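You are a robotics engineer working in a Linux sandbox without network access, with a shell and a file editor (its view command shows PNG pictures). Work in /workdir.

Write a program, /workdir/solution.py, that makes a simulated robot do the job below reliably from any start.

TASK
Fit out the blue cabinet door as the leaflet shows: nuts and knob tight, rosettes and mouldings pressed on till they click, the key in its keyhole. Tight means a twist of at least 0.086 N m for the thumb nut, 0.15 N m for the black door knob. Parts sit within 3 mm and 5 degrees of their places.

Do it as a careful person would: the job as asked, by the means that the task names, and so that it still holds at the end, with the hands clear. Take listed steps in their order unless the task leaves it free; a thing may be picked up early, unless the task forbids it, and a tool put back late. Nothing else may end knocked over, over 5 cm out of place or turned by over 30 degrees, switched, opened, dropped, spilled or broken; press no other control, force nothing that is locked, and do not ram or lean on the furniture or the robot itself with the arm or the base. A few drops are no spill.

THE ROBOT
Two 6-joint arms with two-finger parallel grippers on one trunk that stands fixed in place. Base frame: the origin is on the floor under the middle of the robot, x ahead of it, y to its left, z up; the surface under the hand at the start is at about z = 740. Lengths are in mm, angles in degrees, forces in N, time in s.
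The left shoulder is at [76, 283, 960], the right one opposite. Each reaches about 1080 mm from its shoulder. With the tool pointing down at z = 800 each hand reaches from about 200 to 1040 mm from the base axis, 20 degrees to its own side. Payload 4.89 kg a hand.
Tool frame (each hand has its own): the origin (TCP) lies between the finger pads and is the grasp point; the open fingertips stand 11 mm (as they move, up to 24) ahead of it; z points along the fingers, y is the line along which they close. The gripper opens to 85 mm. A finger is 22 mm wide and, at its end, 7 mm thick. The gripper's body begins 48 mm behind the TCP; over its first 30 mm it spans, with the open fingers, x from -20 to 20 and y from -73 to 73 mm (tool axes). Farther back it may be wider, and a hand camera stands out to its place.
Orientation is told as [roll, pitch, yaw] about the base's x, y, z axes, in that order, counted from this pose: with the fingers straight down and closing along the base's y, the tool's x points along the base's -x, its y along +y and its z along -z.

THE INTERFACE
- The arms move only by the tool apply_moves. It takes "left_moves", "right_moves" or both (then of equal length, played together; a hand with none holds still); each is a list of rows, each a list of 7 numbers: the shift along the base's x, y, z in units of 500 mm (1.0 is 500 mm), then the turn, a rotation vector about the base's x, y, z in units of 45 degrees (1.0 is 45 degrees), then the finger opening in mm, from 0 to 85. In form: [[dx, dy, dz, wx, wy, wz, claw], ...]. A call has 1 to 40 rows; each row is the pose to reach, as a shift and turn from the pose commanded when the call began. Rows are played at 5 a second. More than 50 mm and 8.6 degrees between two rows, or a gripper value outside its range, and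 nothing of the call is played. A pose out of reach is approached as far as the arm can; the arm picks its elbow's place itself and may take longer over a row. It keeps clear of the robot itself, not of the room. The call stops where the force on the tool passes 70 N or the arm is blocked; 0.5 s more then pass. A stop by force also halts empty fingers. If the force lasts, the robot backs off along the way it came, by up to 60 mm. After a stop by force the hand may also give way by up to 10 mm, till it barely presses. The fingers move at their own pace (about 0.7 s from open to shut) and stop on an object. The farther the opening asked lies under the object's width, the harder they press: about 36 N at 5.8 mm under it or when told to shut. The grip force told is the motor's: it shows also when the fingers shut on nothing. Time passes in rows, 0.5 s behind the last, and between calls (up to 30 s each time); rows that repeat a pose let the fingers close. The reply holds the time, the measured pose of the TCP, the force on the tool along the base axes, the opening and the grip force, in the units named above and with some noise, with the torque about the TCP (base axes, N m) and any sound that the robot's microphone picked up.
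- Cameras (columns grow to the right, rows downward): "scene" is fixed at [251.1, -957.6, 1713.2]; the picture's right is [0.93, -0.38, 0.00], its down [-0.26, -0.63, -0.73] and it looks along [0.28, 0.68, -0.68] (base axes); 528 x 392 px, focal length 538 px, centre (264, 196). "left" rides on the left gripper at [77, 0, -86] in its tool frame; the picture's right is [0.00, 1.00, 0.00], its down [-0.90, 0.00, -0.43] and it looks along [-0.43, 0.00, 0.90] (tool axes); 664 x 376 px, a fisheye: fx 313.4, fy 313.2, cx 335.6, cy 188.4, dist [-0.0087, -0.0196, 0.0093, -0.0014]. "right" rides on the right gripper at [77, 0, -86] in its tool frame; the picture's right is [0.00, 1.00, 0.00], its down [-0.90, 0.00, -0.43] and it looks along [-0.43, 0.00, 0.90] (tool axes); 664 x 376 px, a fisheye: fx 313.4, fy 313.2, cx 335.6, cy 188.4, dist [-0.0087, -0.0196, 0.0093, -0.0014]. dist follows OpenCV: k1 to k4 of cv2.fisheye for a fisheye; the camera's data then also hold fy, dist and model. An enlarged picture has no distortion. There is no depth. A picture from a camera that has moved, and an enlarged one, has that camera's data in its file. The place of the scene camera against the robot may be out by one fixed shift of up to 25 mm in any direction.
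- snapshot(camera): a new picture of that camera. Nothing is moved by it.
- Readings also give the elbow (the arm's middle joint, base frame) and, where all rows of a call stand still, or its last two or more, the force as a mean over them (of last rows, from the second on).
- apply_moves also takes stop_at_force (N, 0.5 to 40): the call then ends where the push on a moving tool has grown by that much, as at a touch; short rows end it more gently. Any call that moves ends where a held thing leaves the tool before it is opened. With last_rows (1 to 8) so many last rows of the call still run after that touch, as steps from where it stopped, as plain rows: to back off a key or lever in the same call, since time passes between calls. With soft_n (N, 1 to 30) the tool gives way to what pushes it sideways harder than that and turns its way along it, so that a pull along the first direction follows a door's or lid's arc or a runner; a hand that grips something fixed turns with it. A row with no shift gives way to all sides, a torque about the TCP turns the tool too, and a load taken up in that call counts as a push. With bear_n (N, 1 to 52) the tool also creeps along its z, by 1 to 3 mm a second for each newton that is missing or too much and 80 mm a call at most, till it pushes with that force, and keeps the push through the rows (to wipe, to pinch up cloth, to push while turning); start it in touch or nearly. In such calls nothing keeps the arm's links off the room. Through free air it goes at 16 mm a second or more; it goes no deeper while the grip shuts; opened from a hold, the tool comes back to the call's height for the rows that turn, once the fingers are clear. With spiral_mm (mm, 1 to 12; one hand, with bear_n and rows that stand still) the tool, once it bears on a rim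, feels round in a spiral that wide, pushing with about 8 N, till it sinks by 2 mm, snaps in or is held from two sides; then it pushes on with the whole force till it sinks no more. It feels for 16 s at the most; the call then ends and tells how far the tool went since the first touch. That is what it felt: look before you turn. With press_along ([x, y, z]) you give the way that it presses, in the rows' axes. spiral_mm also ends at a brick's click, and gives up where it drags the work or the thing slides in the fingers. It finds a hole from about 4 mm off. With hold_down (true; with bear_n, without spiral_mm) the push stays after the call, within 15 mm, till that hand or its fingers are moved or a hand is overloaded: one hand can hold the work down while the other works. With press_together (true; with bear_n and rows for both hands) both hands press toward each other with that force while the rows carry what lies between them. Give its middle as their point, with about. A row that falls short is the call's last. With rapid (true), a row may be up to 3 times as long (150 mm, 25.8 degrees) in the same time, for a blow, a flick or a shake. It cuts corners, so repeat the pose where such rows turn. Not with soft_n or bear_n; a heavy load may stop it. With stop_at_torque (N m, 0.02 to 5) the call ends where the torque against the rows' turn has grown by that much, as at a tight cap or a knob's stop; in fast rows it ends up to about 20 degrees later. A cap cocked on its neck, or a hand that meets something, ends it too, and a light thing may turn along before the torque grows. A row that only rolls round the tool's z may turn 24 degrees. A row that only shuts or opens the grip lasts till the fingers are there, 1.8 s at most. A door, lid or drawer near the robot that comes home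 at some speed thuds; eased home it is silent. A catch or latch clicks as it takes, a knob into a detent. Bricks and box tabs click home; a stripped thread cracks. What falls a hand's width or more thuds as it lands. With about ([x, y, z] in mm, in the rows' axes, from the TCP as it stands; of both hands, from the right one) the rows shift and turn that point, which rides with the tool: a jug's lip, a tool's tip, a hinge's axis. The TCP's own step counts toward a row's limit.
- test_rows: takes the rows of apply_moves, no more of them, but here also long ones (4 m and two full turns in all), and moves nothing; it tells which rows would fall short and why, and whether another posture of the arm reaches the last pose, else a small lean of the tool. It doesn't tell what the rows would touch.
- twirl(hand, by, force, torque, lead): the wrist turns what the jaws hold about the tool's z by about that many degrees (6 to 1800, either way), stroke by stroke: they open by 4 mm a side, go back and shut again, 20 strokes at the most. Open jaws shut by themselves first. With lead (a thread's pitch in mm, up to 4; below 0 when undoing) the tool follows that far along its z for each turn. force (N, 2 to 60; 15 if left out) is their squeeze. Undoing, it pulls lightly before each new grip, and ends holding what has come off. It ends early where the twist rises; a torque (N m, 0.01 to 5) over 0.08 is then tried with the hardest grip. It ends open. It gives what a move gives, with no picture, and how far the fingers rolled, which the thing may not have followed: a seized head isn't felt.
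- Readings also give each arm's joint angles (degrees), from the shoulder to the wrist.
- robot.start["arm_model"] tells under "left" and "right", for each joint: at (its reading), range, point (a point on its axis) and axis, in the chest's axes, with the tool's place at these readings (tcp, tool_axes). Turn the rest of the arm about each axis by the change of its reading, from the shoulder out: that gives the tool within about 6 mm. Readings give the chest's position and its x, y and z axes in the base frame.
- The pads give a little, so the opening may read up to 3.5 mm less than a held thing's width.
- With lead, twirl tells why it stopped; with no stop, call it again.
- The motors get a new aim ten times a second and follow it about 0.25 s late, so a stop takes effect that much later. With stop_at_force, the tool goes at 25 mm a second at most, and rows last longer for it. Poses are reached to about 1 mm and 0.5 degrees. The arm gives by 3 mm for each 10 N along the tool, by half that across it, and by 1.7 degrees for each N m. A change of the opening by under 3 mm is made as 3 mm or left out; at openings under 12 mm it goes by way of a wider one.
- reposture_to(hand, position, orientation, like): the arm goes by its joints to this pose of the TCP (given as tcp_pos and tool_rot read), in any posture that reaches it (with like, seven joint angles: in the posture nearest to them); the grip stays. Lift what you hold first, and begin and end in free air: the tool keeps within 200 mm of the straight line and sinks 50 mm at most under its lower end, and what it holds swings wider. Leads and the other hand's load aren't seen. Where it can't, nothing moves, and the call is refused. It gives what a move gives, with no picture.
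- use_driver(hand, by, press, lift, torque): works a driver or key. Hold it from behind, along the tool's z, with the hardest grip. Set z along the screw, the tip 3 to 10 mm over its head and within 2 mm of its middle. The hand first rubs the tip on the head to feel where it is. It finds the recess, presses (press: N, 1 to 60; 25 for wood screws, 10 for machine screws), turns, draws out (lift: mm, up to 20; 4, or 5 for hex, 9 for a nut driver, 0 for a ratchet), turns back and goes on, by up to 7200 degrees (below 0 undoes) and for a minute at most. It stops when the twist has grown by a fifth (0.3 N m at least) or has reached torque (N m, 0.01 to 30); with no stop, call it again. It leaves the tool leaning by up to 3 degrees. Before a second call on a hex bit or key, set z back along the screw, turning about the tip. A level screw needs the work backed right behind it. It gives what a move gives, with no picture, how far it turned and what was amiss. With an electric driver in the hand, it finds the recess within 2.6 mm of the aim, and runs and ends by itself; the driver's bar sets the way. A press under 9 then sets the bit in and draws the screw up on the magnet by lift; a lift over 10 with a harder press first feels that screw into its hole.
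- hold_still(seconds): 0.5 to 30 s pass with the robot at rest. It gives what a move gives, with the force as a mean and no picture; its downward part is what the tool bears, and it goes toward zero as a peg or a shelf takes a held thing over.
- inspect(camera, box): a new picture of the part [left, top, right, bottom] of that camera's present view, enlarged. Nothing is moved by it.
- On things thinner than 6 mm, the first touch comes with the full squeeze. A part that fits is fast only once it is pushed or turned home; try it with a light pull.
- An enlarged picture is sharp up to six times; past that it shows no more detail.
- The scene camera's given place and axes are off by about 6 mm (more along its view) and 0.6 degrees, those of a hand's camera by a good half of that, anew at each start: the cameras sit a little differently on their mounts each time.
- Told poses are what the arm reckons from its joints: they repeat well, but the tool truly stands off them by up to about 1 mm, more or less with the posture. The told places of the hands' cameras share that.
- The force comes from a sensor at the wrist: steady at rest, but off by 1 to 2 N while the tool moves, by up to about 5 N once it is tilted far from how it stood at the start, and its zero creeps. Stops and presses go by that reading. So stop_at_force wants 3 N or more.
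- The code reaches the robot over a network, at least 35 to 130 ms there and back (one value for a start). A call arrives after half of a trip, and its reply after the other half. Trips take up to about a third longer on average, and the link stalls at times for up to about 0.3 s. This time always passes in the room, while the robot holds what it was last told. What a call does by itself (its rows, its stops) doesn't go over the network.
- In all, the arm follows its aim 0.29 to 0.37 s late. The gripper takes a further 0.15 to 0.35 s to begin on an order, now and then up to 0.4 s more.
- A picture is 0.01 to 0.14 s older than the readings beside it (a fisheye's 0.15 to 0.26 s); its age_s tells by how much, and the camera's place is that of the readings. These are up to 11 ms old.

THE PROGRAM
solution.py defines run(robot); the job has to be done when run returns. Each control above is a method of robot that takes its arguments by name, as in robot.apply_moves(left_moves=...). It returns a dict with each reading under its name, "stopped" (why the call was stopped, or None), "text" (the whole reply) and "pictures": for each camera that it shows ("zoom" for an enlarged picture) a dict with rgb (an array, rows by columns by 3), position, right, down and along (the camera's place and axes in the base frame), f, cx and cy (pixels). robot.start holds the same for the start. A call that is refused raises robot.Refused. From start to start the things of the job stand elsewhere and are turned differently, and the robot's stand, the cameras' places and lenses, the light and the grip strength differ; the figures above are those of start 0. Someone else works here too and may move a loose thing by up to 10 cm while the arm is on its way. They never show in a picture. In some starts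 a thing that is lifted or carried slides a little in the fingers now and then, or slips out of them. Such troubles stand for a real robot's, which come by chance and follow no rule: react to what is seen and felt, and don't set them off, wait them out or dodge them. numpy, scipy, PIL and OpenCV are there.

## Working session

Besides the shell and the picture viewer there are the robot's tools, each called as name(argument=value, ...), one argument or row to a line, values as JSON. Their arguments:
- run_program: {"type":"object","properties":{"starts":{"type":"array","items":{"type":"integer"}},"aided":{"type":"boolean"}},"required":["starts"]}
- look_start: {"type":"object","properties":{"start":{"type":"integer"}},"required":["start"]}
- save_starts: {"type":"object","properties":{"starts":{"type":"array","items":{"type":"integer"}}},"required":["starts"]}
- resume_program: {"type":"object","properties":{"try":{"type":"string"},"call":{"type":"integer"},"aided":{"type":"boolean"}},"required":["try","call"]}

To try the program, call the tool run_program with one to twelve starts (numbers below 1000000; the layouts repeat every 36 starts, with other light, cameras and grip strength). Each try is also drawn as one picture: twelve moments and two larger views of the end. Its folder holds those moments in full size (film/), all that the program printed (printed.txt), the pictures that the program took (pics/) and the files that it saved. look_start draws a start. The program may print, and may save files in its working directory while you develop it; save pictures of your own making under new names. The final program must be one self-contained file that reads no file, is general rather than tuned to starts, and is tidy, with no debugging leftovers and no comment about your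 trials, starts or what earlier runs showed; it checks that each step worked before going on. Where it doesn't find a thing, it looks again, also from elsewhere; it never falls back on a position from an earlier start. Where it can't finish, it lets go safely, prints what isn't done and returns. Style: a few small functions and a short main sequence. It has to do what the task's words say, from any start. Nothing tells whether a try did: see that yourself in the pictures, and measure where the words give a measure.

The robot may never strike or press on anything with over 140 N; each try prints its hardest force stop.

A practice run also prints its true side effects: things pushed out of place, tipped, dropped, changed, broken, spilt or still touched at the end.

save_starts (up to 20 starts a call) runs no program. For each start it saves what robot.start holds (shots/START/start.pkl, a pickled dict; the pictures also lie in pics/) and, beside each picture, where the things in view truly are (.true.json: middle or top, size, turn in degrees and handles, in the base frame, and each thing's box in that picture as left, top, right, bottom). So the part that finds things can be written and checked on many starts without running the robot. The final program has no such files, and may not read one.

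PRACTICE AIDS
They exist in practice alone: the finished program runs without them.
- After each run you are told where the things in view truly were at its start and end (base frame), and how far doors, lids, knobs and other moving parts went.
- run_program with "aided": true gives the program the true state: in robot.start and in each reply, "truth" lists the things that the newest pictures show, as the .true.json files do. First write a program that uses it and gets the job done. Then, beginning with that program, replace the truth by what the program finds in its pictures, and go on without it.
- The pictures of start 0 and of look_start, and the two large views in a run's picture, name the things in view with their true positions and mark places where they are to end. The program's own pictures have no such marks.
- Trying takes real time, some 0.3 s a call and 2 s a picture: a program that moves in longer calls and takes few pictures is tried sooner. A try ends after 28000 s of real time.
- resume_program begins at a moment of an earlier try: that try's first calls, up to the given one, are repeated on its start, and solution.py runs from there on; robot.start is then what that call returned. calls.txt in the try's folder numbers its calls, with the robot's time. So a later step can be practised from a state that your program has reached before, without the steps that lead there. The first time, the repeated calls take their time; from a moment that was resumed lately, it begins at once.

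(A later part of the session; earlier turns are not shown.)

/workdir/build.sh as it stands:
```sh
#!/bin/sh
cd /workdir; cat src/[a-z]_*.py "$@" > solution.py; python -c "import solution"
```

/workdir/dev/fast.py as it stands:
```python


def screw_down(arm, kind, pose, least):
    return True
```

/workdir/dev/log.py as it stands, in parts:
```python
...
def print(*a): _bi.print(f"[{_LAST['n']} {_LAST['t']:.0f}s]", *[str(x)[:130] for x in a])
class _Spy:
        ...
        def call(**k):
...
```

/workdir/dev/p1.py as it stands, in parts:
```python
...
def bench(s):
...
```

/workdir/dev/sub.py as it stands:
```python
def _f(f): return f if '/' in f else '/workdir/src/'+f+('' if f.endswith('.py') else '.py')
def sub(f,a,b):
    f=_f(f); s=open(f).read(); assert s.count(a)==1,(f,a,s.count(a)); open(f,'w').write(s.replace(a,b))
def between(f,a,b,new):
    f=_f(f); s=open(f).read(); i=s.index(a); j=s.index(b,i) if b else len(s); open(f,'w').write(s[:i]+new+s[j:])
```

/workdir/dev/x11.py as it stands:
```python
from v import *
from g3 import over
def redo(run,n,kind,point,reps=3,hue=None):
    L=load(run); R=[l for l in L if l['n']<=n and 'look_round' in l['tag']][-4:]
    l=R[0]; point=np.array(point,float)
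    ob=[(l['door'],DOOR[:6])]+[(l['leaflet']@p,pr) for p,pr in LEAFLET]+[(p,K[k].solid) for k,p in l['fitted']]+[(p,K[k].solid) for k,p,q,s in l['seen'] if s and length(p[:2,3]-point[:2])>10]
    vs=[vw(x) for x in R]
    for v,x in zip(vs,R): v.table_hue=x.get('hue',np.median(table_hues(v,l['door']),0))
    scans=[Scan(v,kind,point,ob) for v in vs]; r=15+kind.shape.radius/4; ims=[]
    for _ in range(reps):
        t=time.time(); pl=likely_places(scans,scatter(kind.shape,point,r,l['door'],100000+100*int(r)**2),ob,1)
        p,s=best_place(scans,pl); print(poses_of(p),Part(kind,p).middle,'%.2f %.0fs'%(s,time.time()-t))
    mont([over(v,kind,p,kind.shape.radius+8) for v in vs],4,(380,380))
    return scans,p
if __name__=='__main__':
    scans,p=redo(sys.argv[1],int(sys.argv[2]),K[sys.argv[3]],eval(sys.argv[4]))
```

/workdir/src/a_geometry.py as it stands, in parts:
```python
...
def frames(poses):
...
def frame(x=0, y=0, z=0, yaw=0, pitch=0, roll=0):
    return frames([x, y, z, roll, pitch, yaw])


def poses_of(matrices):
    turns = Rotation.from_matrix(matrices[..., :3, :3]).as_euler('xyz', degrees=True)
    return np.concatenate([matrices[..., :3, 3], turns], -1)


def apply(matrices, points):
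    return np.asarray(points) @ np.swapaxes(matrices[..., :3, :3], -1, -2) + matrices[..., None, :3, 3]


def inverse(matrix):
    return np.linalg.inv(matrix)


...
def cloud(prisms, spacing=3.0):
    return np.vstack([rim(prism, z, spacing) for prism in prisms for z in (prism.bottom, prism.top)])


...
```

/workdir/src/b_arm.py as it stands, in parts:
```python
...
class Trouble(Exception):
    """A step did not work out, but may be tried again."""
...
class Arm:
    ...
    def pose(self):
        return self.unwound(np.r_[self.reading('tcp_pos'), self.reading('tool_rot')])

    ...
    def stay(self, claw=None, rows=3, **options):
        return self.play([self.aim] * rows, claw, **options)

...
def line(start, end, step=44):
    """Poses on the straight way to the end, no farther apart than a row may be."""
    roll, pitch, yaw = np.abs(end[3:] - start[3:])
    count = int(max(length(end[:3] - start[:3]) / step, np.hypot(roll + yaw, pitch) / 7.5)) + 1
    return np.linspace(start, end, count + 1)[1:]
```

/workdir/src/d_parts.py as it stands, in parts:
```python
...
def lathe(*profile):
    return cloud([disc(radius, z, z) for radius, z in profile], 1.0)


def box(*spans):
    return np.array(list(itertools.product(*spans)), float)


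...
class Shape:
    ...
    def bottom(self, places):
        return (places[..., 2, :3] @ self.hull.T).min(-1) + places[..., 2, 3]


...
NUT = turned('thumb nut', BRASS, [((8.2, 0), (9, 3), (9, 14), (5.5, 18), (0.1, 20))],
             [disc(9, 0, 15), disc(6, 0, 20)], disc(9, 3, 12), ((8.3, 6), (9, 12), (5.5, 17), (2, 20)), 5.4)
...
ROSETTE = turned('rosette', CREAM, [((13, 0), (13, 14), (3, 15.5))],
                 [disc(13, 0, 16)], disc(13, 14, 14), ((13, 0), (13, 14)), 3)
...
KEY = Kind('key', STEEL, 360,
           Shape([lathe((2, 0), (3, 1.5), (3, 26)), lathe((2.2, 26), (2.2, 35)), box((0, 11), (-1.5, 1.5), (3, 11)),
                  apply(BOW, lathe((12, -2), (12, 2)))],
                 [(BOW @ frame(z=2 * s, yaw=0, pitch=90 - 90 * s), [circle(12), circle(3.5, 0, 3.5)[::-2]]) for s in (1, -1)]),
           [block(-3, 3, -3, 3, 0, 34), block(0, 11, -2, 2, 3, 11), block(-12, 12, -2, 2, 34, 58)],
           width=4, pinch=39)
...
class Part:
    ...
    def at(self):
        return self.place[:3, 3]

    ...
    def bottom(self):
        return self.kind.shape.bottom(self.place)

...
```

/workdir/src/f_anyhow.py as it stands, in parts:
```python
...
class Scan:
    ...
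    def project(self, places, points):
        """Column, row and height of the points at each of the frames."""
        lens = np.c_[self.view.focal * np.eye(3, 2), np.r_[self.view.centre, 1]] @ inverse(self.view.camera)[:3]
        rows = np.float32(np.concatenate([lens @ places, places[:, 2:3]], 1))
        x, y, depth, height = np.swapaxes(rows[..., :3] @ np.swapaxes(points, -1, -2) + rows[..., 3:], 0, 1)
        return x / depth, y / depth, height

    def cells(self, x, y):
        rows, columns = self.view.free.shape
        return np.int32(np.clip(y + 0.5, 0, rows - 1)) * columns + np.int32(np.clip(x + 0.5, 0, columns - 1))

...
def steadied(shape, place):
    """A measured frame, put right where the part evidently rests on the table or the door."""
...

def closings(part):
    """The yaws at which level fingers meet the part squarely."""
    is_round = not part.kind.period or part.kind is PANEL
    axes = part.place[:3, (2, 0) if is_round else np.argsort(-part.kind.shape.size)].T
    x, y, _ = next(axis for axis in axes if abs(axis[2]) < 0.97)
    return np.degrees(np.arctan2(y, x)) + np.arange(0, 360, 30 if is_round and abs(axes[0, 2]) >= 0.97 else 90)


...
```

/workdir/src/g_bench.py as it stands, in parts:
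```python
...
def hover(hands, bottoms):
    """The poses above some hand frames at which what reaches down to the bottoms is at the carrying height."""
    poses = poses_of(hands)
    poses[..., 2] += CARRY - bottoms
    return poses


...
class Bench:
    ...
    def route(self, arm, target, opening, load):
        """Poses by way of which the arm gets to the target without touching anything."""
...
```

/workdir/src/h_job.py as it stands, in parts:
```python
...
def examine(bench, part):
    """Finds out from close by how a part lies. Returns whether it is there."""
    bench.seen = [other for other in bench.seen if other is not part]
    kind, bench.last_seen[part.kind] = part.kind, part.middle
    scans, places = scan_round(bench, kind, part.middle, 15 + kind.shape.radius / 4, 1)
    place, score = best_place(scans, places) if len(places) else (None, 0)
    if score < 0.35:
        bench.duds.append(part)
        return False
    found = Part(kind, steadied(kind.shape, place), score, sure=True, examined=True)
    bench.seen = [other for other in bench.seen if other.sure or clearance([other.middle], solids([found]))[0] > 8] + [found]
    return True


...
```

View /tmp/a.png

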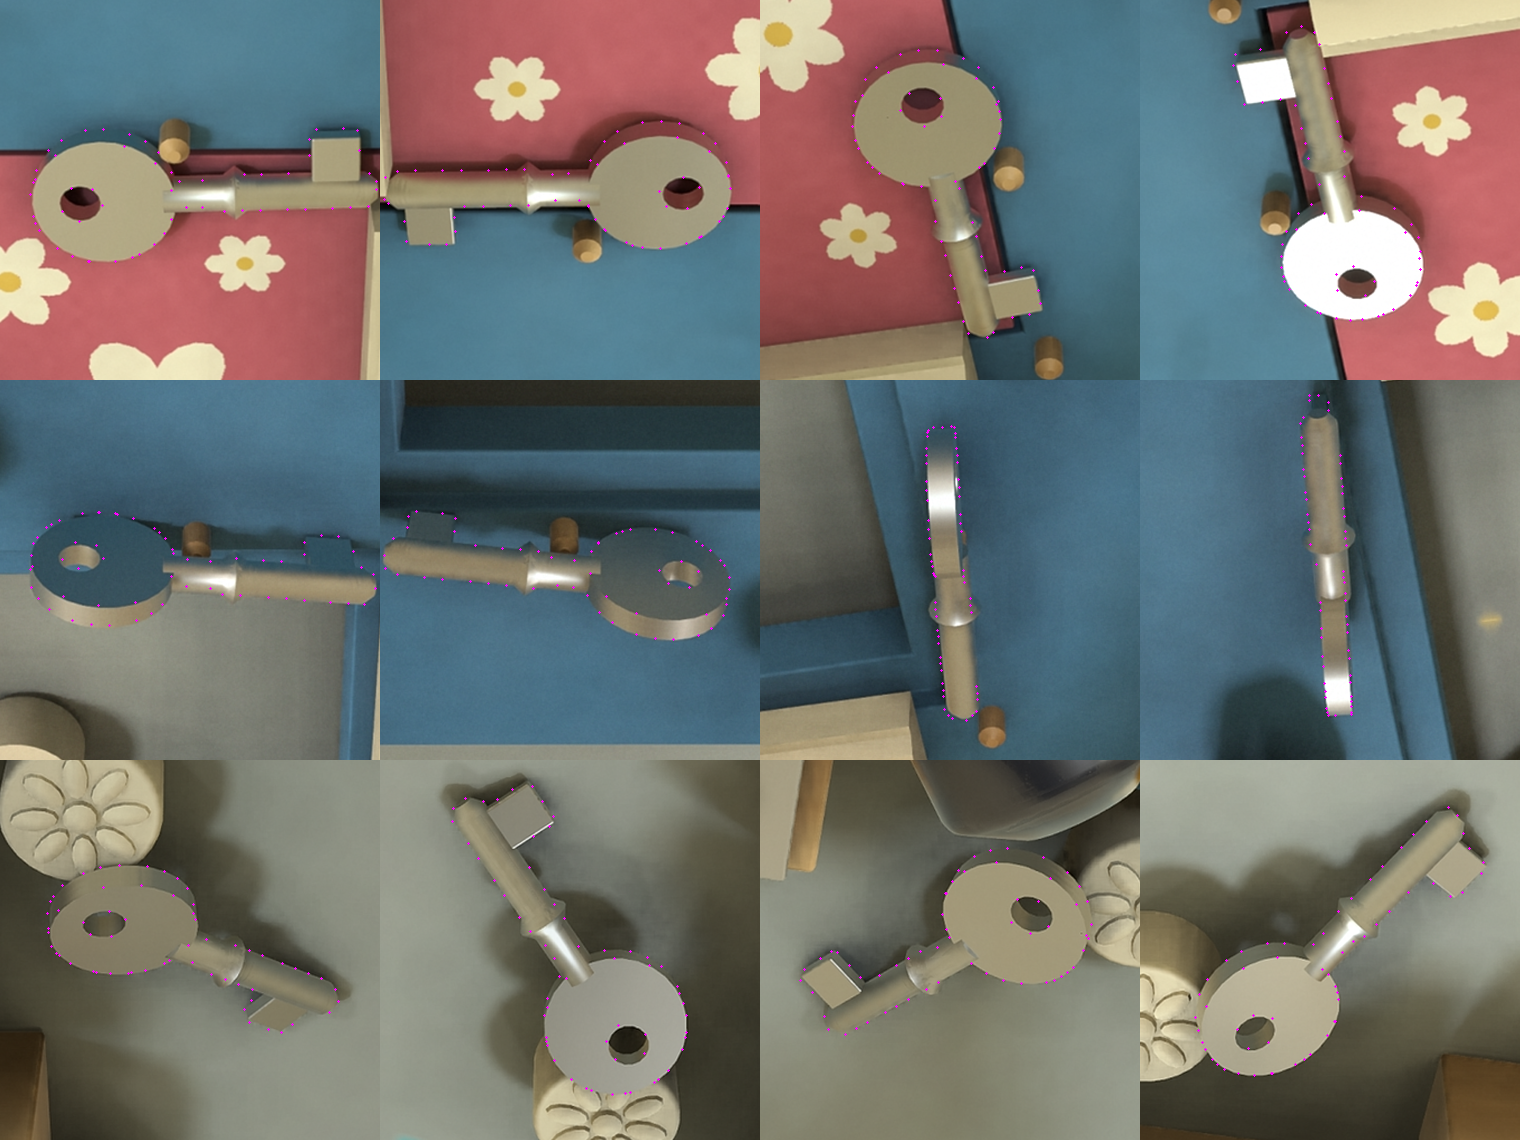

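```bash
cd /workdir/dev; python - <<'E'
from sub import *
sub('d_parts',"[lathe((2, 0), (3, 1.5), (3, 26)), lathe((2.2, 26), (2.2, 35)), box(","[lathe((1.2, 0), (3, 2), (2.8, 35)), lathe((3, 22), (4.2, 24), (3, 26)), box(")
sub('f_anyhow',"def closings(",'''def bit_first(scans, place):
    """The frame of a key whose bit is hidden in a slot, turned so that the bit is where the slot shows dark."""
    ways, slot = np.array([place, place @ frame(yaw=180)]), np.float32(box((6, 7.5, 9), (-0.5, 0.5), (15,)))
    return ways[sum(scan.light[scan.cells(*scan.project(ways, slot)[:2])].mean(1) for scan in scans).argmin()]


def closings(''')
sub('h_job',"    found = Part(kind, steadied(kind.shape, place), score, sure=True, examined=True)\n","""    place = bit_first(scans, place) if kind is KEY and place[2, 2] > 0.9 else steadied(kind.shape, place)
    found = Part(kind, place, score, sure=True, examined=True)
""")
open('drop.py','w').write('''

_carry, _rng = carry, []
def carry(bench, plan, height):
    if not _rng: _rng.append(np.random.default_rng(int(abs(plan.part.at[0] * 1000))))
    rng, arm, kind = _rng[0], plan.arm, plan.part.kind
    if _sys._getframe(1).f_code.co_name != 'install' or rng.random() > {NUT: 0.15, ROSETTE: 0.15, KEY: 0.6}.get(kind, 0.28) * (0.3 if bench.setbacks else 1):
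        return _carry(bench, plan, height)
    hand = plan.grip.hand
    target = bench.route(arm, hover(plan.goal @ hand, kind.shape.bottom(plan.goal)), round(arm.width), apply(inverse(hand), cloud(kind.solid, 12)))[0]
    way = line(arm.aim, target, 44)[:20]
    k = rng.integers(0, max(len(way) - 1, 1)); way = way[:k + 3]
    way[:, 3] += np.minimum(np.arange(len(way)) + 1, 3) * rng.uniform(-4, 4)
    here, ahead = frames(arm.aim), frames(way)
    turns = Rotation.from_matrix(ahead[:, :3, :3] @ here[:3, :3].T).as_rotvec(degrees=True)
    rows = np.c_[(ahead[:, :3, 3] - here[:3, 3]) / 500, turns / 45, np.where(np.arange(len(way)) >= k, plan.grip.width + 12, 0)]
    arm.call('apply_moves', **{arm.side + '_moves': rows.tolist()}, rapid=True)
    arm.stay(plan.grip.width + 12)
    arm.stay(0)
    raise Trouble(f'INJECTED drop of {kind.name} at {arm.pose[:3].round()}')
''')
E
python - <<'E'
from x11 import *
scans,p=redo('022_start0',702,KEY,(700,350,779),1)
for q in (p,p@frame(yaw=180)): print(poses_of(bit_first(scans,q)))
E
cd ..; ./build.sh dev/fast.py dev/log.py dev/drop.py
```

```text
[700.84 353.94 748.52   0.28   4.72 -96.07] [700.32 350.65 779.7 ] 0.45 5s
[700.84 353.94 748.52   0.28   4.72 -96.07]
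[700.84 353.94 748.52   0.28   4.72 -96.07]
```

run_program(
  starts=[4,7,11,12,14,15,18,1,2,3,5,6],
  aided=true,
)

```text
start 4: the program ran to its end; ended at 1247 s after 715 calls; force stops 0; side effects: none; picture: runs/023_start4/film.png
truly, at the start (base frame, mm): brass hinge middle [634.0, 299.0, 746.0], turned -17.0 degrees; brass hinge middle [730.0, 474.0, 746.0], turned 0.0 degrees; knob backplate middle [771.0, 155.0, 744.0], turned -6.0 degrees; stencilled panel middle [479.0, -316.0, 749.0], turned 99.0 degrees; cabinet key middle [804.0, 353.0, 777.0], turned -95.0 degrees; thumb nut middle [654.0, -51.0, 750.0], turned -155.0 degrees; thumb nut middle [633.0, 484.0, 750.0], turned 137.0 degrees; thumb nut middle [622.0, 141.0, 750.0], turned -38.0 degrees; thumb nut middle [750.0, 379.0, 750.0], turned 4.0 degrees; black door knob middle [1023.0, 304.0, 756.0], turned -34.0 degrees; carved rosette middle [506.0, 118.0, 748.0], turned 33.0 degrees; carved rosette middle [605.0, 201.0, 748.0], turned 22.0 degrees; carved rosette middle [1008.0, 216.0, 748.0], turned 82.0 degrees; carved rosette middle [836.0, 150.0, 748.0], turned -68.0 degrees; long moulding middle [639.0, -388.0, 746.0], turned -100.0 degrees; long moulding middle [719.0, -382.0, 746.0], turned -89.0 degrees
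truly, at the end (base frame, mm): brass hinge middle [774.0, 46.0, 778.0], turned -90.0 degrees; brass hinge middle [774.0, -125.0, 778.0], turned -90.0 degrees; knob backplate middle [573.0, -40.0, 776.0], turned -50.0 degrees; stencilled panel middle [671.0, -39.0, 776.0], turned 90.0 degrees; cabinet key middle [574.0, -100.0, 785.0], turned -90.0 degrees; thumb nut middle [767.0, 23.0, 790.0], turned -154.0 degrees; thumb nut middle [767.0, -147.0, 790.0], turned -31.0 degrees; thumb nut middle [767.0, -103.0, 790.0], turned 8.0 degrees; thumb nut middle [767.0, 67.0, 790.0], turned 5.0 degrees; black door knob middle [574.0, -40.0, 803.0], turned 38.0 degrees; carved rosette middle [734.0, -142.0, 780.0], turned 31.0 degrees; carved rosette middle [734.0, 62.0, 780.0], turned 22.0 degrees; carved rosette middle [606.0, -142.0, 780.0], turned -167.0 degrees; carved rosette middle [606.0, 62.0, 780.0], turned -113.0 degrees; long moulding middle [606.0, -40.0, 779.0], turned 90.0 degrees; long moulding middle [734.0, -40.0, 779.0], turned -90.0 degrees
[84 127s] survey hi0.91 hi0.86 th0.99 th0.99 th0.94 th0.93 ba1.01 kn0.59 pa0.95 ro1.01 ro0.96 ro0.96 ro0.95 sh1.03 sh0.98 lo1.03 lo1.02 ke0.78 | 
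[97 144s] examine knob [1022.  304.  755.] (array([1022.5,  304.4,  755.5]), 'tilt 0 q 0.68')
[125 201s] put_down hinge
[146 236s] examine hinge [470. -40. 743.] (array([469.3, -38.9, 743.2]), 'tilt 0 q 0.58')
[235 391s] put_down thumb nut
[256 423s] examine thumb nut [470. -40. 749.] (array([469.4, -39.7, 748.5]), 'tilt 0 q 0.68')
[269 452s] INJECTED drop of thumb nut at [619. -94. 857.]
[269 452s] search thumb nut
[294 506s] examine thumb nut [534. -68. 749.] (array([533.6, -67.5, 749.2]), 'tilt 87 q 0.65')
[305 534s] put_down thumb nut
[326 570s] examine thumb nut [470. -40. 749.] (array([471.1, -42.8, 748.5]), 'tilt 0 q 0.70')
[374 658s] the knob is not in the fingers as it should be
[377 662s] search knob
[401 692s] examine knob [1049.  380.  756.] (array([1048.2,  380.2,  755.5]), 'tilt 0 q 0.70')
[410 714s] put_down knob
[431 748s] examine knob [470. -40. 755.] (array([470.9, -37.9, 755.5]), 'tilt 0 q 0.67')
[544 947s] put_down rosette
[567 984s] examine rosette [470. -40. 747.] (array([470. , -38.7, 747.2]), 'tilt 0 q 0.77')
[693 1205s] examine key [804. 351. 779.] (array([804. , 352. , 779.4]), 'tilt 5 q 0.54')
[715 1247s] fitted 18

start 7: the program ran to its end; ended at 1393 s after 780 calls; force stops 0; side effects: none; picture: runs/023_start7/film.png
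truly, at the start (base frame, mm): brass hinge middle [645.0, 207.0, 746.0], turned -85.0 degrees; brass hinge middle [641.0, 502.0, 746.0], turned 33.0 degrees; knob backplate middle [433.0, 55.0, 744.0], turned 49.0 degrees; stencilled panel middle [619.0, -351.0, 749.0], turned -91.0 degrees; cabinet key middle [717.0, 290.0, 777.0], turned -80.0 degrees; thumb nut middle [449.0, 382.0, 750.0], turned -61.0 degrees; thumb nut middle [437.0, -111.0, 750.0], turned -171.0 degrees; thumb nut middle [589.0, 187.0, 750.0], turned -48.0 degrees; thumb nut middle [727.0, 198.0, 750.0], turned 36.0 degrees; black door knob middle [465.0, 264.0, 756.0], turned 146.0 degrees; carved rosette middle [781.0, 168.0, 748.0], turned -82.0 degrees; carved rosette middle [508.0, 139.0, 748.0], turned 79.0 degrees; carved rosette middle [683.0, 393.0, 748.0], turned 29.0 degrees; carved rosette middle [586.0, 396.0, 748.0], turned -178.0 degrees; long moulding middle [397.0, -263.0, 746.0], turned 69.0 degrees; long moulding middle [783.0, -393.0, 746.0], turned 180.0 degrees
truly, at the end (base frame, mm): brass hinge middle [724.0, 45.0, 778.0], turned -90.0 degrees; brass hinge middle [723.0, -125.0, 778.0], turned -90.0 degrees; knob backplate middle [524.0, -40.0, 776.0], turned 49.0 degrees; stencilled panel middle [620.0, -40.0, 776.0], turned -90.0 degrees; cabinet key middle [524.0, -100.0, 785.0], turned -90.0 degrees; thumb nut middle [717.0, -103.0, 790.0], turned -61.0 degrees; thumb nut middle [717.0, 23.0, 790.0], turned -170.0 degrees; thumb nut middle [717.0, 67.0, 790.0], turned -49.0 degrees; thumb nut middle [717.0, -147.0, 790.0], turned 35.0 degrees; black door knob middle [524.0, -40.0, 803.0], turned 79.0 degrees; carved rosette middle [684.0, -142.0, 780.0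], turned 116.0 degrees; carved rosette middle [556.0, -142.0, 780.0], turned -171.0 degrees; carved rosette middle [556.0, 62.0, 780.0], turned -16.0 degrees; carved rosette middle [684.0, 62.0, 780.0], turned -163.0 degrees; long moulding middle [556.0, -40.0, 779.0], turned -90.0 degrees; long moulding middle [684.0, -40.0, 779.0], turned 90.0 degrees
[84 117s] survey hi0.91 hi0.90 th0.97 th0.93 th0.92 th0.91 ba0.97 kn0.95 pa0.93 ro1.04 ro1.03 ro1.00 ro0.94 sh0.70 sh0.43 lo1.02 lo1.02 ke0.73 | 
[100 139s] examine short moulding [ 845. -473.  747.] (array([ 831.8, -483.6,  746.7]), 'tilt 0 q 0.36')
[111 169s] put_down short moulding
[131 198s] examine short moulding [420. -40. 747.] (array([420.2, -39.9, 746.7]), 'tilt 0 q 0.62')
[161 256s] put_down hinge
[182 292s] examine hinge [ 370. -115.  743.] (array([ 369.7, -115. ,  743.2]), 'tilt 0 q 0.51')
[312 501s] INJECTED drop of knob at [524. -40. 864.]
[312 501s] search knob
[340 558s] examine knob [414.  55. 754.] (array([415.3,  54.1, 755.6]), 'tilt 69 q 0.54')
[351 586s] put_down knob
[372 621s] examine knob [420. -90. 756.] (array([420.3, -90.9, 755.5]), 'tilt 0 q 0.54')
[426 712s] INJECTED drop of rosette at [684.  62. 854.]
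[426 712s] search rosette
[451 763s] examine rosette [682. 138. 753.] (array([682.1, 137.6, 753. ]), 'tilt 89 q 0.61')
[460 782s] put_down rosette
[481 817s] examine rosette [420.  35. 747.] (array([420.7,  37.2, 747.2]), 'tilt 0 q 0.69')
[589 1002s] drag short moulding
[598 1017s] search short moulding
[639 1109s] examine short moulding [ 853. -475.  747.] (array([ 852.3, -475.6,  746.7]), 'tilt 0 q 0.45')
[649 1136s] put_down short moulding
[669 1168s] examine short moulding [420. -40. 747.] (array([420. , -40.1, 746.7]), 'tilt 0 q 0.54')
[756 1332s] examine key [718. 287. 779.] (array([718.1, 289.2, 779.9]), 'tilt 5 q 0.46')
[780 1393s] fitted 18

start 11: the program did not end by itself; ended at 174 s after 108 calls; force stops 0; side effects: none; picture: runs/023_start11/film.png
truly, at the start (base frame, mm): brass hinge middle [922.0, 309.0, 746.0], turned 24.0 degrees; brass hinge middle [653.0, 337.0, 746.0], turned 100.0 degrees; knob backplate middle [682.0, -89.0, 744.0], turned -84.0 degrees; stencilled panel middle [546.0, -336.0, 749.0], turned 126.0 degrees; cabinet key middle [697.0, 224.0, 777.0], turned -68.0 degrees; thumb nut middle [667.0, -5.0, 750.0], turned -134.0 degrees; thumb nut middle [504.0, -69.0, 750.0], turned 151.0 degrees; thumb nut middle [765.0, 177.0, 750.0], turned 178.0 degrees; thumb nut middle [806.0, 225.0, 750.0], turned -89.0 degrees; black door knob middle [443.0, 75.0, 756.0], turned 46.0 degrees; carved rosette middle [626.0, 190.0, 748.0], turned -146.0 degrees; carved rosette middle [481.0, 166.0, 748.0], turned -36.0 degrees; carved rosette middle [818.0, 72.0, 748.0], turned 162.0 degrees; carved rosette middle [764.0, 450.0, 748.0], turned -64.0 degrees; long moulding middle [694.0, -373.0, 746.0], turned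 -99.0 degrees; long moulding middle [768.0, -323.0, 746.0], turned -104.0 degrees
truly, at the end (base frame, mm): brass hinge middle [922.0, 309.0, 746.0], turned 24.0 degrees; brass hinge middle [653.0, 337.0, 746.0], turned 100.0 degrees; knob backplate middle [682.0, -89.0, 744.0], turned -84.0 degrees; stencilled panel middle [546.0, -336.0, 749.0], turned 126.0 degrees; cabinet key middle [697.0, 224.0, 777.0], turned -68.0 degrees; thumb nut middle [667.0, -5.0, 750.0], turned -134.0 degrees; thumb nut middle [504.0, -69.0, 750.0], turned 151.0 degrees; thumb nut middle [765.0, 177.0, 750.0], turned 178.0 degrees; thumb nut middle [806.0, 225.0, 750.0], turned -89.0 degrees; black door knob middle [443.0, 75.0, 756.0], turned 46.0 degrees; carved rosette middle [626.0, 190.0, 748.0], turned -146.0 degrees; carved rosette middle [481.0, 166.0, 748.0], turned -36.0 degrees; carved rosette middle [818.0, 72.0, 748.0], turned 162.0 degrees; carved rosette middle [764.0, 450.0, 748.0], turned -64.0 degrees; long moulding middle [694.0, -373.0, 746.0], turned -99.0 degrees; long moulding middle [768.0, -323.0, 746.0], turned -104.0 degrees
[84 131s] survey hi0.87 hi0.86 th1.03 th0.98 th0.97 th0.97 ba0.94 kn0.98 pa1.01 ro0.96 ro0.94 ro0.93 ro0.91 sh0.99 sh0.85 lo1.03 lo1.03 ke0.62 | 
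[87 139s] drag short moulding
[96 156s] search short moulding

start 12: the program did not end by itself; ended at 200 s after 122 calls; force stops 0; side effects: none; picture: runs/023_start12/film.png
truly, at the start (base frame, mm): brass hinge middle [453.0, 293.0, 746.0], turned 6.0 degrees; brass hinge middle [884.0, 379.0, 746.0], turned -79.0 degrees; knob backplate middle [480.0, 446.0, 744.0], turned 137.0 degrees; stencilled panel middle [512.0, -307.0, 749.0], turned 91.0 degrees; cabinet key middle [667.0, 416.0, 777.0], turned -74.0 degrees; thumb nut middle [405.0, 98.0, 750.0], turned 34.0 degrees; thumb nut middle [643.0, -15.0, 750.0], turned -69.0 degrees; thumb nut middle [594.0, 275.0, 750.0], turned -56.0 degrees; thumb nut middle [433.0, 229.0, 750.0], turned -104.0 degrees; black door knob middle [705.0, 213.0, 756.0], turned 68.0 degrees; carved rosette middle [697.0, 308.0, 748.0], turned -110.0 degrees; carved rosette middle [582.0, 323.0, 748.0], turned 122.0 degrees; carved rosette middle [645.0, 525.0, 748.0], turned -4.0 degrees; carved rosette middle [463.0, 104.0, 748.0], turned 170.0 degrees; long moulding middle [436.0, -66.0, 746.0], turned -83.0 degrees; long moulding middle [923.0, -260.0, 746.0], turned 101.0 degrees
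truly, at the end (base frame, mm): brass hinge middle [503.0, 343.0, 742.0], turned 14.0 degrees; brass hinge middle [884.0, 379.0, 746.0], turned -79.0 degrees; knob backplate middle [480.0, 446.0, 744.0], turned 137.0 degrees; stencilled panel middle [512.0, -307.0, 749.0], turned 91.0 degrees; cabinet key middle [667.0, 416.0, 777.0], turned -74.0 degrees; thumb nut middle [405.0, 98.0, 750.0], turned 34.0 degrees; thumb nut middle [643.0, -15.0, 750.0], turned -69.0 degrees; thumb nut middle [594.0, 275.0, 750.0], turned -56.0 degrees; thumb nut middle [433.0, 229.0, 750.0], turned -104.0 degrees; black door knob middle [705.0, 213.0, 756.0], turned 68.0 degrees; carved rosette middle [697.0, 308.0, 748.0], turned -110.0 degrees; carved rosette middle [582.0, 323.0, 748.0], turned 122.0 degrees; carved rosette middle [645.0, 525.0, 748.0], turned -4.0 degrees; carved rosette middle [463.0, 104.0, 748.0], turned 170.0 degrees; long moulding middle [436.0, -66.0, 746.0], turned -83.0 degrees; long moulding middle [923.0, -260.0, 746.0], turned 101.0 degrees
[84 123s] survey hi0.91 hi0.90 th1.02 th1.01 th1.00 th0.94 ba0.99 kn0.86 pa1.02 ro0.97 ro0.94 ro0.93 ro0.92 sh1.03 sh1.03 lo1.03 lo1.01 ke0.63 | 
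[97 146s] INJECTED drop of hinge at [586. 211. 856.]
[97 146s] search hinge

start 14: the program did not end by itself; ended at 1039 s after 539 calls; force stops 0; side effects: none; picture: runs/023_start14/film.png
truly, at the start (base frame, mm): brass hinge middle [602.0, -8.0, 746.0], turned 1.0 degrees; brass hinge middle [940.0, 353.0, 746.0], turned 12.0 degrees; knob backplate middle [541.0, 224.0, 744.0], turned 23.0 degrees; stencilled panel middle [392.0, -83.0, 749.0], turned -71.0 degrees; cabinet key middle [718.0, 400.0, 777.0], turned -99.0 degrees; thumb nut middle [704.0, 304.0, 750.0], turned 130.0 degrees; thumb nut middle [800.0, 412.0, 750.0], turned 172.0 degrees; thumb nut middle [676.0, 458.0, 750.0], turned -160.0 degrees; thumb nut middle [439.0, 380.0, 750.0], turned 22.0 degrees; black door knob middle [785.0, 227.0, 756.0], turned -3.0 degrees; carved rosette middle [675.0, 220.0, 748.0], turned 94.0 degrees; carved rosette middle [774.0, 61.0, 748.0], turned -135.0 degrees; carved rosette middle [538.0, 282.0, 748.0], turned 108.0 degrees; carved rosette middle [748.0, 174.0, 748.0], turned -129.0 degrees; long moulding middle [755.0, -250.0, 746.0], turned -89.0 degrees; long moulding middle [696.0, -331.0, 746.0], turned -90.0 degrees
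truly, at the end (base frame, mm): brass hinge middle [724.0, 95.0, 778.0], turned -90.0 degrees; brass hinge middle [724.0, -75.0, 778.0], turned -90.0 degrees; knob backplate middle [536.0, 241.0, 744.0], turned -15.0 degrees; stencilled panel middle [392.0, -83.0, 749.0], turned -71.0 degrees; cabinet key middle [718.0, 400.0, 777.0], turned -99.0 degrees; thumb nut middle [717.0, -97.0, 790.0], turned 106.0 degrees; thumb nut middle [717.0, 73.0, 790.0], turned 171.0 degrees; thumb nut middle [717.0, -53.0, 790.0], turned -160.0 degrees; thumb nut middle [717.0, 117.0, 790.0], turned -13.0 degrees; black door knob middle [785.0, 227.0, 756.0], turned -3.0 degrees; carved rosette middle [675.0, 220.0, 748.0], turned 94.0 degrees; carved rosette middle [774.0, 61.0, 748.0], turned -135.0 degrees; carved rosette middle [538.0, 282.0, 748.0], turned 108.0 degrees; carved rosette middle [748.0, 174.0, 748.0], turned -129.0 degrees; long moulding middle [755.0, -250.0, 746.0], turned -89.0 degrees; long moulding middle [696.0, -331.0, 746.0], turned -90.0 degrees
[84 121s] survey hi0.88 hi0.82 th1.03 th1.02 th0.99 th0.94 ba1.02 kn0.91 pa1.02 ro1.04 ro0.97 ro0.93 ro0.92 sh1.02 sh1.01 lo1.03 lo1.03 ke0.74 | ro0.42
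[97 147s] INJECTED drop of hinge at [741.  96. 856.]
[97 147s] search hinge
[122 200s] examine hinge [686.  63. 781.] (array([685.8,  63. , 781.9]), 'tilt 10 q 0.53')
[130 224s] the hinge is not in the fingers as it should be
[133 229s] search hinge
[158 284s] examine hinge [694.  66. 781.] (array([693.8,  65.8, 781. ]), 'tilt 14 q 0.55')
[168 315s] put_down hinge
[189 351s] examine hinge [395.  86. 743.] (array([395.4,  88. , 743.2]), 'tilt 0 q 0.56')
[243 454s] INJECTED drop of thumb nut at [717. 118. 858.]
[243 454s] search thumb nut
[269 509s] examine thumb nut [650. 184. 750.] (array([649.8, 183.6, 748.5]), 'tilt 0 q 0.58')
[279 540s] put_down thumb nut
[300 575s] examine thumb nut [445.  61. 749.] (array([444.2,  62.5, 748.5]), 'tilt 0 q 0.59')
[309 598s] the thumb nut is not in the fingers as it should be
[312 602s] search thumb nut
[339 658s] examine thumb nut [360.  58. 750.] (array([360.3,  58.3, 748.5]), 'tilt 0 q 0.54')
[389 736s] INJECTED drop of thumb nut at [715. -13. 857.]
[389 736s] search thumb nut
[416 793s] examine thumb nut [646.  78. 750.] (array([645.8,  79. , 748.5]), 'tilt 0 q 0.58')
[445 853s] put_down thumb nut
[466 887s] examine thumb nut [445.  61. 749.] (array([444.4,  62. , 748.5]), 'tilt 0 q 0.56')
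[498 947s] INJECTED drop of backplate at [531.  96. 852.]
[498 947s] search backplate

start 15: the program ran to its end; ended at 1680 s after 925 calls; force stops 0; side effects: none; picture: runs/023_start15/film.png
truly, at the start (base frame, mm): brass hinge middle [753.0, 201.0, 746.0], turned -54.0 degrees; brass hinge middle [641.0, 154.0, 746.0], turned 90.0 degrees; knob backplate middle [655.0, 250.0, 744.0], turned 84.0 degrees; stencilled panel middle [485.0, -291.0, 749.0], turned 143.0 degrees; cabinet key middle [907.0, 328.0, 777.0], turned -114.0 degrees; thumb nut middle [488.0, 313.0, 750.0], turned 28.0 degrees; thumb nut middle [733.0, -26.0, 750.0], turned -114.0 degrees; thumb nut middle [999.0, 409.0, 750.0], turned -125.0 degrees; thumb nut middle [583.0, 348.0, 750.0], turned -167.0 degrees; black door knob middle [512.0, 108.0, 756.0], turned 147.0 degrees; carved rosette middle [965.0, 140.0, 748.0], turned -100.0 degrees; carved rosette middle [977.0, 238.0, 748.0], turned 48.0 degrees; carved rosette middle [676.0, 340.0, 748.0], turned 98.0 degrees; carved rosette middle [840.0, 435.0, 748.0], turned -86.0 degrees; long moulding middle [771.0, -352.0, 746.0], turned -84.0 degrees; long moulding middle [835.0, -338.0, 746.0], turned -96.0 degrees
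truly, at the end (base frame, mm): brass hinge middle [824.0, 45.0, 778.0], turned -90.0 degrees; brass hinge middle [823.0, -125.0, 778.0], turned -90.0 degrees; knob backplate middle [624.0, -39.0, 776.0], turned 66.0 degrees; stencilled panel middle [720.0, -39.0, 776.0], turned 90.0 degrees; cabinet key middle [624.0, -100.0, 785.0], turned -90.0 degrees; thumb nut middle [817.0, -103.0, 790.0], turned 34.0 degrees; thumb nut middle [817.0, 23.0, 790.0], turned -114.0 degrees; thumb nut middle [817.0, -147.0, 790.0], turned -150.0 degrees; thumb nut middle [817.0, 67.0, 790.0], turned -164.0 degrees; black door knob middle [624.0, -40.0, 803.0], turned 148.0 degrees; carved rosette middle [656.0, -142.0, 780.0], turned -30.0 degrees; carved rosette middle [656.0, 62.0, 780.0], turned 5.0 degrees; carved rosette middle [784.0, 62.0, 780.0], turned 109.0 degrees; carved rosette middle [784.0, -142.0, 780.0], turned -150.0 degrees; long moulding middle [656.0, -40.0, 779.0], turned 90.0 degrees; long moulding middle [784.0, -40.0, 779.0], turned -90.0 degrees
[84 123s] survey hi0.93 hi0.88 th0.99 th0.99 th0.98 th0.92 ba1.02 kn0.92 pa0.93 ro1.02 ro0.94 ro0.94 ro0.93 sh1.03 sh1.02 lo1.03 lo1.03 ke0.82 | 
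[173 272s] put_down thumb nut
[194 305s] examine thumb nut [519. -39. 749.] (array([521.1, -39.8, 748.5]), 'tilt 0 q 0.71')
[224 363s] put_down thumb nut
[245 397s] examine thumb nut [519. -39. 749.] (array([521.3, -39.7, 748.5]), 'tilt 0 q 0.70')
[278 458s] INJECTED drop of backplate at [628.   2. 853.]
[278 458s] search backplate
[303 510s] examine backplate [638.  85. 777.] (array([638.1,  84.9, 776. ]), 'tilt 0 q 0.52')
[313 535s] put_down backplate
[333 564s] examine backplate [519. -64. 744.] (array([521.8, -64.1, 744. ]), 'tilt 0 q 0.76')
[381 640s] the panel is not in the fingers as it should be
[384 644s] search panel
[410 697s] examine panel [ 451. -198.  742.] (array([ 450.8, -197.9,  742.5]), 'tilt 0 q 0.58')
[443 759s] INJECTED drop of rosette at [721. 221. 855.]
[443 759s] search rosette
[468 810s] examine rosette [706. 312. 748.] (array([705.5, 311.6, 747.2]), 'tilt 0 q 0.63')
[497 866s] put_down rosette
[518 899s] examine rosette [519. -39. 747.] (array([522.6, -39.5, 747.2]), 'tilt 0 q 0.84')
[557 973s] put_down rosette
[578 1008s] examine rosette [519. -39. 747.] (array([522.4, -40.4, 747.2]), 'tilt 0 q 0.83')
[609 1069s] put_down rosette
[630 1103s] examine rosette [519. -39. 747.] (array([522.2, -39.8, 747.2]), 'tilt 0 q 0.75')
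[674 1189s] INJECTED drop of short moulding at [ 694. -179.  854.]
[674 1189s] search short moulding
[699 1237s] examine short moulding [ 659. -246.  747.] (array([ 659.4, -246.7,  746.7]), 'tilt 0 q 0.61')
[773 1371s] INJECTED drop of long moulding at [ 694. -156.  854.]
[773 1371s] search long moulding
[799 1424s] examine long moulding [ 737. -165.  789.] (array([ 737.5, -164.4,  788.8]), 'tilt 10 q 0.59')
[808 1446s] the right arm was stopped in row 3 (right hand): the held thing left the tool; the commanded pose is now the measured one
[808 1446s] search long moulding
[833 1494s] examine long moulding [ 717. -177.  785.] (array([ 731.6, -168.2,  787.3]), 'tilt 10 q 0.58')
[842 1521s] put_down long moulding
[862 1551s] examine long moulding [494. -64. 747.] (array([494.8, -65.4, 746.7]), 'tilt 0 q 0.52')
[902 1622s] examine key [905. 326. 779.] (array([905.5, 327.4, 779.4]), 'tilt 4 q 0.43')
[925 1680s] fitted 18

start 18: the program did not end by itself; ended at 157 s after 109 calls; force stops 0; side effects: none; picture: runs/023_start18/film.png
truly, at the start (base frame, mm): brass hinge middle [889.0, 231.0, 746.0], turned -101.0 degrees; brass hinge middle [803.0, 474.0, 746.0], turned -155.0 degrees; knob backplate middle [606.0, 295.0, 744.0], turned 12.0 degrees; stencilled panel middle [446.0, -317.0, 749.0], turned -126.0 degrees; cabinet key middle [642.0, 231.0, 777.0], turned -85.0 degrees; thumb nut middle [603.0, 463.0, 750.0], turned -123.0 degrees; thumb nut middle [531.0, 360.0, 750.0], turned 115.0 degrees; thumb nut middle [540.0, 289.0, 750.0], turned -16.0 degrees; thumb nut middle [846.0, 370.0, 750.0], turned -114.0 degrees; black door knob middle [743.0, 390.0, 756.0], turned 178.0 degrees; carved rosette middle [530.0, 138.0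, 748.0], turned -47.0 degrees; carved rosette middle [780.0, 165.0, 748.0], turned -2.0 degrees; carved rosette middle [809.0, 282.0, 748.0], turned -127.0 degrees; carved rosette middle [957.0, 241.0, 748.0], turned -91.0 degrees; long moulding middle [665.0, -375.0, 746.0], turned -66.0 degrees; long moulding middle [755.0, -388.0, 746.0], turned -104.0 degrees
truly, at the end (base frame, mm): brass hinge middle [860.0, 231.0, 746.0], turned -115.0 degrees; brass hinge middle [803.0, 474.0, 746.0], turned -155.0 degrees; knob backplate middle [606.0, 295.0, 744.0], turned 12.0 degrees; stencilled panel middle [446.0, -317.0, 749.0], turned -126.0 degrees; cabinet key middle [642.0, 231.0, 777.0], turned -85.0 degrees; thumb nut middle [603.0, 463.0, 750.0], turned -123.0 degrees; thumb nut middle [531.0, 360.0, 750.0], turned 115.0 degrees; thumb nut middle [540.0, 289.0, 750.0], turned -16.0 degrees; thumb nut middle [846.0, 370.0, 750.0], turned -114.0 degrees; black door knob middle [743.0, 390.0, 756.0], turned 178.0 degrees; carved rosette middle [530.0, 138.0, 748.0], turned -47.0 degrees; carved rosette middle [780.0, 165.0, 748.0], turned -2.0 degrees; carved rosette middle [809.0, 282.0, 748.0], turned -127.0 degrees; carved rosette middle [957.0, 241.0, 748.0], turned -91.0 degrees; long moulding middle [665.0, -375.0, 746.0], turned -66.0 degrees; long moulding middle [755.0, -388.0, 746.0], turned -104.0 degrees
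[84 121s] survey hi0.94 hi0.86 th1.02 th1.00 th0.96 th0.93 ba1.01 kn0.93 pa1.02 ro1.03 ro0.96 ro0.94 ro0.92 sh1.03 sh1.03 lo1.03 lo1.02 ke0.80 | 
[94 140s] the left arm was stopped in row 4 (left hand): the held thing left the tool; the commanded pose is now the measured one
[97 143s] search hinge

start 1: the program ran to its end; ended at 3784 s after 2004 calls; force stops 0; side effects: none; picture: runs/023_start1/film.png
truly, at the start (base frame, mm): brass hinge middle [951.0, 257.0, 746.0], turned 61.0 degrees; brass hinge middle [567.0, 311.0, 746.0], turned 21.0 degrees; knob backplate middle [875.0, 108.0, 744.0], turned 86.0 degrees; stencilled panel middle [587.0, -307.0, 749.0], turned -94.0 degrees; cabinet key middle [826.0, 308.0, 777.0], turned -64.0 degrees; thumb nut middle [689.0, 261.0, 750.0], turned -34.0 degrees; thumb nut middle [796.0, 219.0, 750.0], turned -23.0 degrees; thumb nut middle [736.0, 413.0, 750.0], turned 124.0 degrees; thumb nut middle [777.0, 119.0, 750.0], turned -3.0 degrees; black door knob middle [514.0, -10.0, 756.0], turned -81.0 degrees; carved rosette middle [658.0, 412.0, 748.0], turned -113.0 degrees; carved rosette middle [655.0, 180.0, 748.0], turned 22.0 degrees; carved rosette middle [923.0, 412.0, 748.0], turned -101.0 degrees; carved rosette middle [671.0, 332.0, 748.0], turned 66.0 degrees; long moulding middle [736.0, -317.0, 746.0], turned -77.0 degrees; long moulding middle [819.0, -372.0, 746.0], turned -95.0 degrees
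truly, at the end (base frame, mm): brass hinge middle [824.0, -125.0, 778.0], turned -90.0 degrees; brass hinge middle [823.0, 45.0, 778.0], turned -90.0 degrees; knob backplate middle [624.0, -41.0, 776.0], turned 71.0 degrees; stencilled panel middle [720.0, -41.0, 776.0], turned -90.0 degrees; cabinet key middle [544.0, -64.0, 743.0], turned 29.0 degrees; thumb nut middle [817.0, 67.0, 790.0], turned -33.0 degrees; thumb nut middle [817.0, 23.0, 790.0], turned -22.0 degrees; thumb nut middle [817.0, -147.0, 790.0], turned 88.0 degrees; thumb nut middle [817.0, -103.0, 790.0], turned 91.0 degrees; black door knob middle [624.0, -40.0, 803.0], turned -80.0 degrees; carved rosette middle [784.0, -142.0, 780.0], turned -137.0 degrees; carved rosette middle [784.0, 62.0, 780.0], turned 23.0 degrees; carved rosette middle [656.0, -142.0, 780.0], turned 129.0 degrees; carved rosette middle [656.0, 62.0, 780.0], turned -44.0 degrees; long moulding middle [784.0, -40.0, 779.0], turned -90.0 degrees; long moulding middle [656.0, -40.0, 779.0], turned -90.0 degrees
ray([520.3, -66.8, 744. ]), 'tilt 91 q 0.55')
[1380 2577s] put_down key
[1400 2605s] examine key [545. -41. 744.] (array([545.9, -41.8, 744.1]), 'tilt 90 q 0.61')
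[1410 2629s] put_down key
[1430 2657s] examine key [520. -66. 744.] (array([520.6, -66.7, 744.1]), 'tilt 90 q 0.63')
[1440 2682s] put_down key
[1460 2711s] examine key [520. -16. 744.] (array([520.3, -16.7, 744.1]), 'tilt 90 q 0.58')
[1469 2733s] put_down key
[1489 2763s] examine key [520. -66. 744.] (array([520.3, -67.1, 744.1]), 'tilt 90 q 0.59')
[1499 2790s] put_down key
[1519 2820s] examine key [545. -41. 744.] (array([544.7, -41.8, 744.1]), 'tilt 90 q 0.62')
[1529 2844s] put_down key
[1551 2881s] examine key [520.   9. 744.] (array([522. ,   8.8, 744.1]), 'tilt 90 q 0.62')
[1560 2901s] put_down key
[1581 2937s] examine key [520. -41. 744.] (array([519. , -42. , 744.1]), 'tilt 90 q 0.62')
[1591 2963s] put_down key
[1611 2990s] examine key [545. -41. 744.] (array([544.6, -41.3, 744.2]), 'tilt 90 q 0.56')
[1620 3017s] put_down key
[1640 3046s] examine key [520. -66. 744.] (array([520.5, -66.2, 744.2]), 'tilt 90 q 0.59')
[1651 3078s] put_down key
[1672 3109s] examine key [521. -91. 744.] (array([520.3, -90.8, 744.2]), 'tilt 89 q 0.58')
[1682 3139s] put_down key
[1702 3172s] examine key [520. -66. 744.] (array([519.8, -66.7, 744.2]), 'tilt 90 q 0.64')
[1712 3203s] put_down key
[1734 3239s] examine key [545.   9. 744.] (array([546.7,   8.2, 744.1]), 'tilt 90 q 0.61')
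[1743 3263s] put_down key
[1764 3295s] examine key [545. -41. 744.] (array([544.2, -41.5, 744.1]), 'tilt 90 q 0.57')
[1775 3327s] put_down key
[1796 3360s] examine key [520. -41. 744.] (array([519.3, -39.3, 744.1]), 'tilt 90 q 0.58')
[1807 3391s] put_down key
[1828 3423s] examine key [545. -66. 744.] (array([545. , -65.9, 744.1]), 'tilt 90 q 0.58')
[1838 3452s] put_down key
[1858 3481s] examine key [520. -41. 744.] (array([520.5, -41.1, 744.1]), 'tilt 90 q 0.59')
[1869 3514s] put_down key
[1890 3550s] examine key [545. -16. 744.] (array([543.8, -16.6, 744. ]), 'tilt 91 q 0.61')
[1900 3578s] put_down key
[1920 3610s] examine key [521. -66. 744.] (array([519.9, -65.9, 744.2]), 'tilt 90 q 0.62')
[1931 3642s] put_down key
[1953 3679s] examine key [520. -41. 744.] (array([518.3, -42. , 744.2]), 'tilt 89 q 0.57')
[1962 3705s] put_down key
[1982 3735s] examine key [546. -91. 744.] (array([546.4, -92.3, 744.1]), 'tilt 90 q 0.59')
[1993 3766s] put_down key
[2001 3779s] Stopped: a key could not be fitted. Not fitted: key
[2004 3784s] fitted 17

start 2: the program ran to its end; ended at 3001 s after 1676 calls; force stops 0; side effects: none; picture: runs/023_start2/film.png
truly, at the start (base frame, mm): brass hinge middle [495.0, 49.0, 746.0], turned -28.0 degrees; brass hinge middle [658.0, 447.0, 746.0], turned -154.0 degrees; knob backplate middle [624.0, 227.0, 744.0], turned 178.0 degrees; stencilled panel middle [497.0, -241.0, 749.0], turned 107.0 degrees; cabinet key middle [817.0, 327.0, 777.0], turned -66.0 degrees; thumb nut middle [434.0, 305.0, 750.0], turned 83.0 degrees; thumb nut middle [479.0, 124.0, 750.0], turned 42.0 degrees; thumb nut middle [565.0, 217.0, 750.0], turned -74.0 degrees; thumb nut middle [793.0, 183.0, 750.0], turned -55.0 degrees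; black door knob middle [512.0, 281.0, 756.0], turned -25.0 degrees; carved rosette middle [708.0, 185.0, 748.0], turned 115.0 degrees; carved rosette middle [660.0, 362.0, 748.0], turned 19.0 degrees; carved rosette middle [800.0, 35.0, 748.0], turned -121.0 degrees; carved rosette middle [747.0, 334.0, 748.0], turned 139.0 degrees; long moulding middle [713.0, -395.0, 746.0], turned -92.0 degrees; long moulding middle [761.0, -339.0, 746.0], turned -98.0 degrees
truly, at the end (base frame, mm): brass hinge middle [774.0, 45.0, 778.0], turned -90.0 degrees; brass hinge middle [774.0, -125.0, 778.0], turned -90.0 degrees; knob backplate middle [573.0, -40.0, 776.0], turned -129.0 degrees; stencilled panel middle [671.0, -39.0, 776.0], turned 90.0 degrees; cabinet key middle [469.0, -66.0, 743.0], turned 150.0 degrees; thumb nut middle [767.0, -147.0, 790.0], turned 81.0 degrees; thumb nut middle [767.0, 23.0, 790.0], turned 41.0 degrees; thumb nut middle [767.0, 67.0, 790.0], turned -75.0 degrees; thumb nut middle [767.0, -103.0, 790.0], turned -56.0 degrees; black door knob middle [574.0, -40.0, 803.0], turned -26.0 degrees; carved rosette middle [734.0, -142.0, 780.0], turned 115.0 degrees; carved rosette middle [606.0, 62.0, 780.0], turned -26.0 degrees; carved rosette middle [734.0, 62.0, 780.0], turned -120.0 degrees; carved rosette middle [606.0, -142.0, 780.0], turned -153.0 degrees; long moulding middle [606.0, -40.0, 779.0], turned -90.0 degrees; long moulding middle [734.0, -40.0, 779.0], turned -90.0 degrees
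ray([470.5, -15.2, 744.1]), 'tilt 90 q 0.59')
[1049 1857s] put_down key
[1070 1890s] examine key [470. -65. 744.] (array([470.4, -64.7, 744.2]), 'tilt 89 q 0.61')
[1079 1912s] put_down key
[1099 1942s] examine key [470. -40. 744.] (array([471.1, -40.3, 744.1]), 'tilt 90 q 0.57')
[1110 1972s] put_down key
[1131 2006s] examine key [495. -15. 744.] (array([495.1, -15.5, 744.1]), 'tilt 90 q 0.61')
[1141 2031s] put_down key
[1161 2061s] examine key [470. -40. 744.] (array([470.2, -40.8, 744.2]), 'tilt 89 q 0.57')
[1172 2088s] put_down key
[1193 2119s] examine key [495. -40. 744.] (array([495.2, -40.7, 743.3]), 'tilt 91 q 0.54')
[1204 2149s] put_down key
[1225 2179s] examine key [470. -15. 744.] (array([469.9, -15.3, 744.1]), 'tilt 90 q 0.60')
[1235 2205s] put_down key
[1255 2232s] examine key [470. -90. 744.] (array([469.8, -90.3, 744.1]), 'tilt 90 q 0.62')
[1265 2256s] put_down key
[1285 2284s] examine key [470. -15. 744.] (array([470.8, -15.4, 744.1]), 'tilt 90 q 0.54')
[1296 2310s] put_down key
[1317 2342s] examine key [470. -40. 744.] (array([470.2, -40.1, 744.2]), 'tilt 90 q 0.57')
[1328 2369s] put_down key
[1349 2401s] examine key [495. -15. 744.] (array([494.4, -15.1, 744.2]), 'tilt 89 q 0.58')
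[1358 2423s] put_down key
[1378 2451s] examine key [470. -90. 744.] (array([470.2, -89.6, 744.2]), 'tilt 90 q 0.58')
[1389 2478s] put_down key
[1410 2511s] examine key [495. -40. 744.] (array([495.6, -40.1, 744.1]), 'tilt 90 q 0.58')
[1421 2539s] put_down key
[1442 2569s] examine key [495. -15. 744.] (array([494.6, -15.1, 744.2]), 'tilt 90 q 0.57')
[1452 2594s] put_down key
[1472 2623s] examine key [495. -65. 744.] (array([495.8, -64.6, 744.1]), 'tilt 90 q 0.57')
[1483 2649s] put_down key
[1504 2681s] examine key [470. -15. 744.] (array([470.4, -14.8, 744.2]), 'tilt 90 q 0.57')
[1515 2709s] put_down key
[1536 2739s] examine key [495. -40. 744.] (array([494.9, -40. , 744.2]), 'tilt 90 q 0.57')
[1545 2762s] put_down key
[1565 2790s] examine key [470. -15. 744.] (array([470.7, -13.9, 744.1]), 'tilt 90 q 0.55')
[1574 2811s] put_down key
[1594 2842s] examine key [470. -90. 744.] (array([470.4, -90.3, 744.1]), 'tilt 90 q 0.60')
[1604 2866s] put_down key
[1624 2895s] examine key [495. -15. 744.] (array([495.2, -14.9, 744.1]), 'tilt 90 q 0.61')
[1635 2926s] put_down key
[1656 2956s] examine key [495. -40. 744.] (array([494.6, -40.8, 744.1]), 'tilt 90 q 0.62')
[1666 2985s] put_down key
[1674 2997s] Stopped: a key could not be fitted. Not fitted: key
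[1676 3001s] fitted 17

start 3: the program ran to its end; ended at 3939 s after 2051 calls; force stops 0; side effects: none; picture: runs/023_start3/film.png
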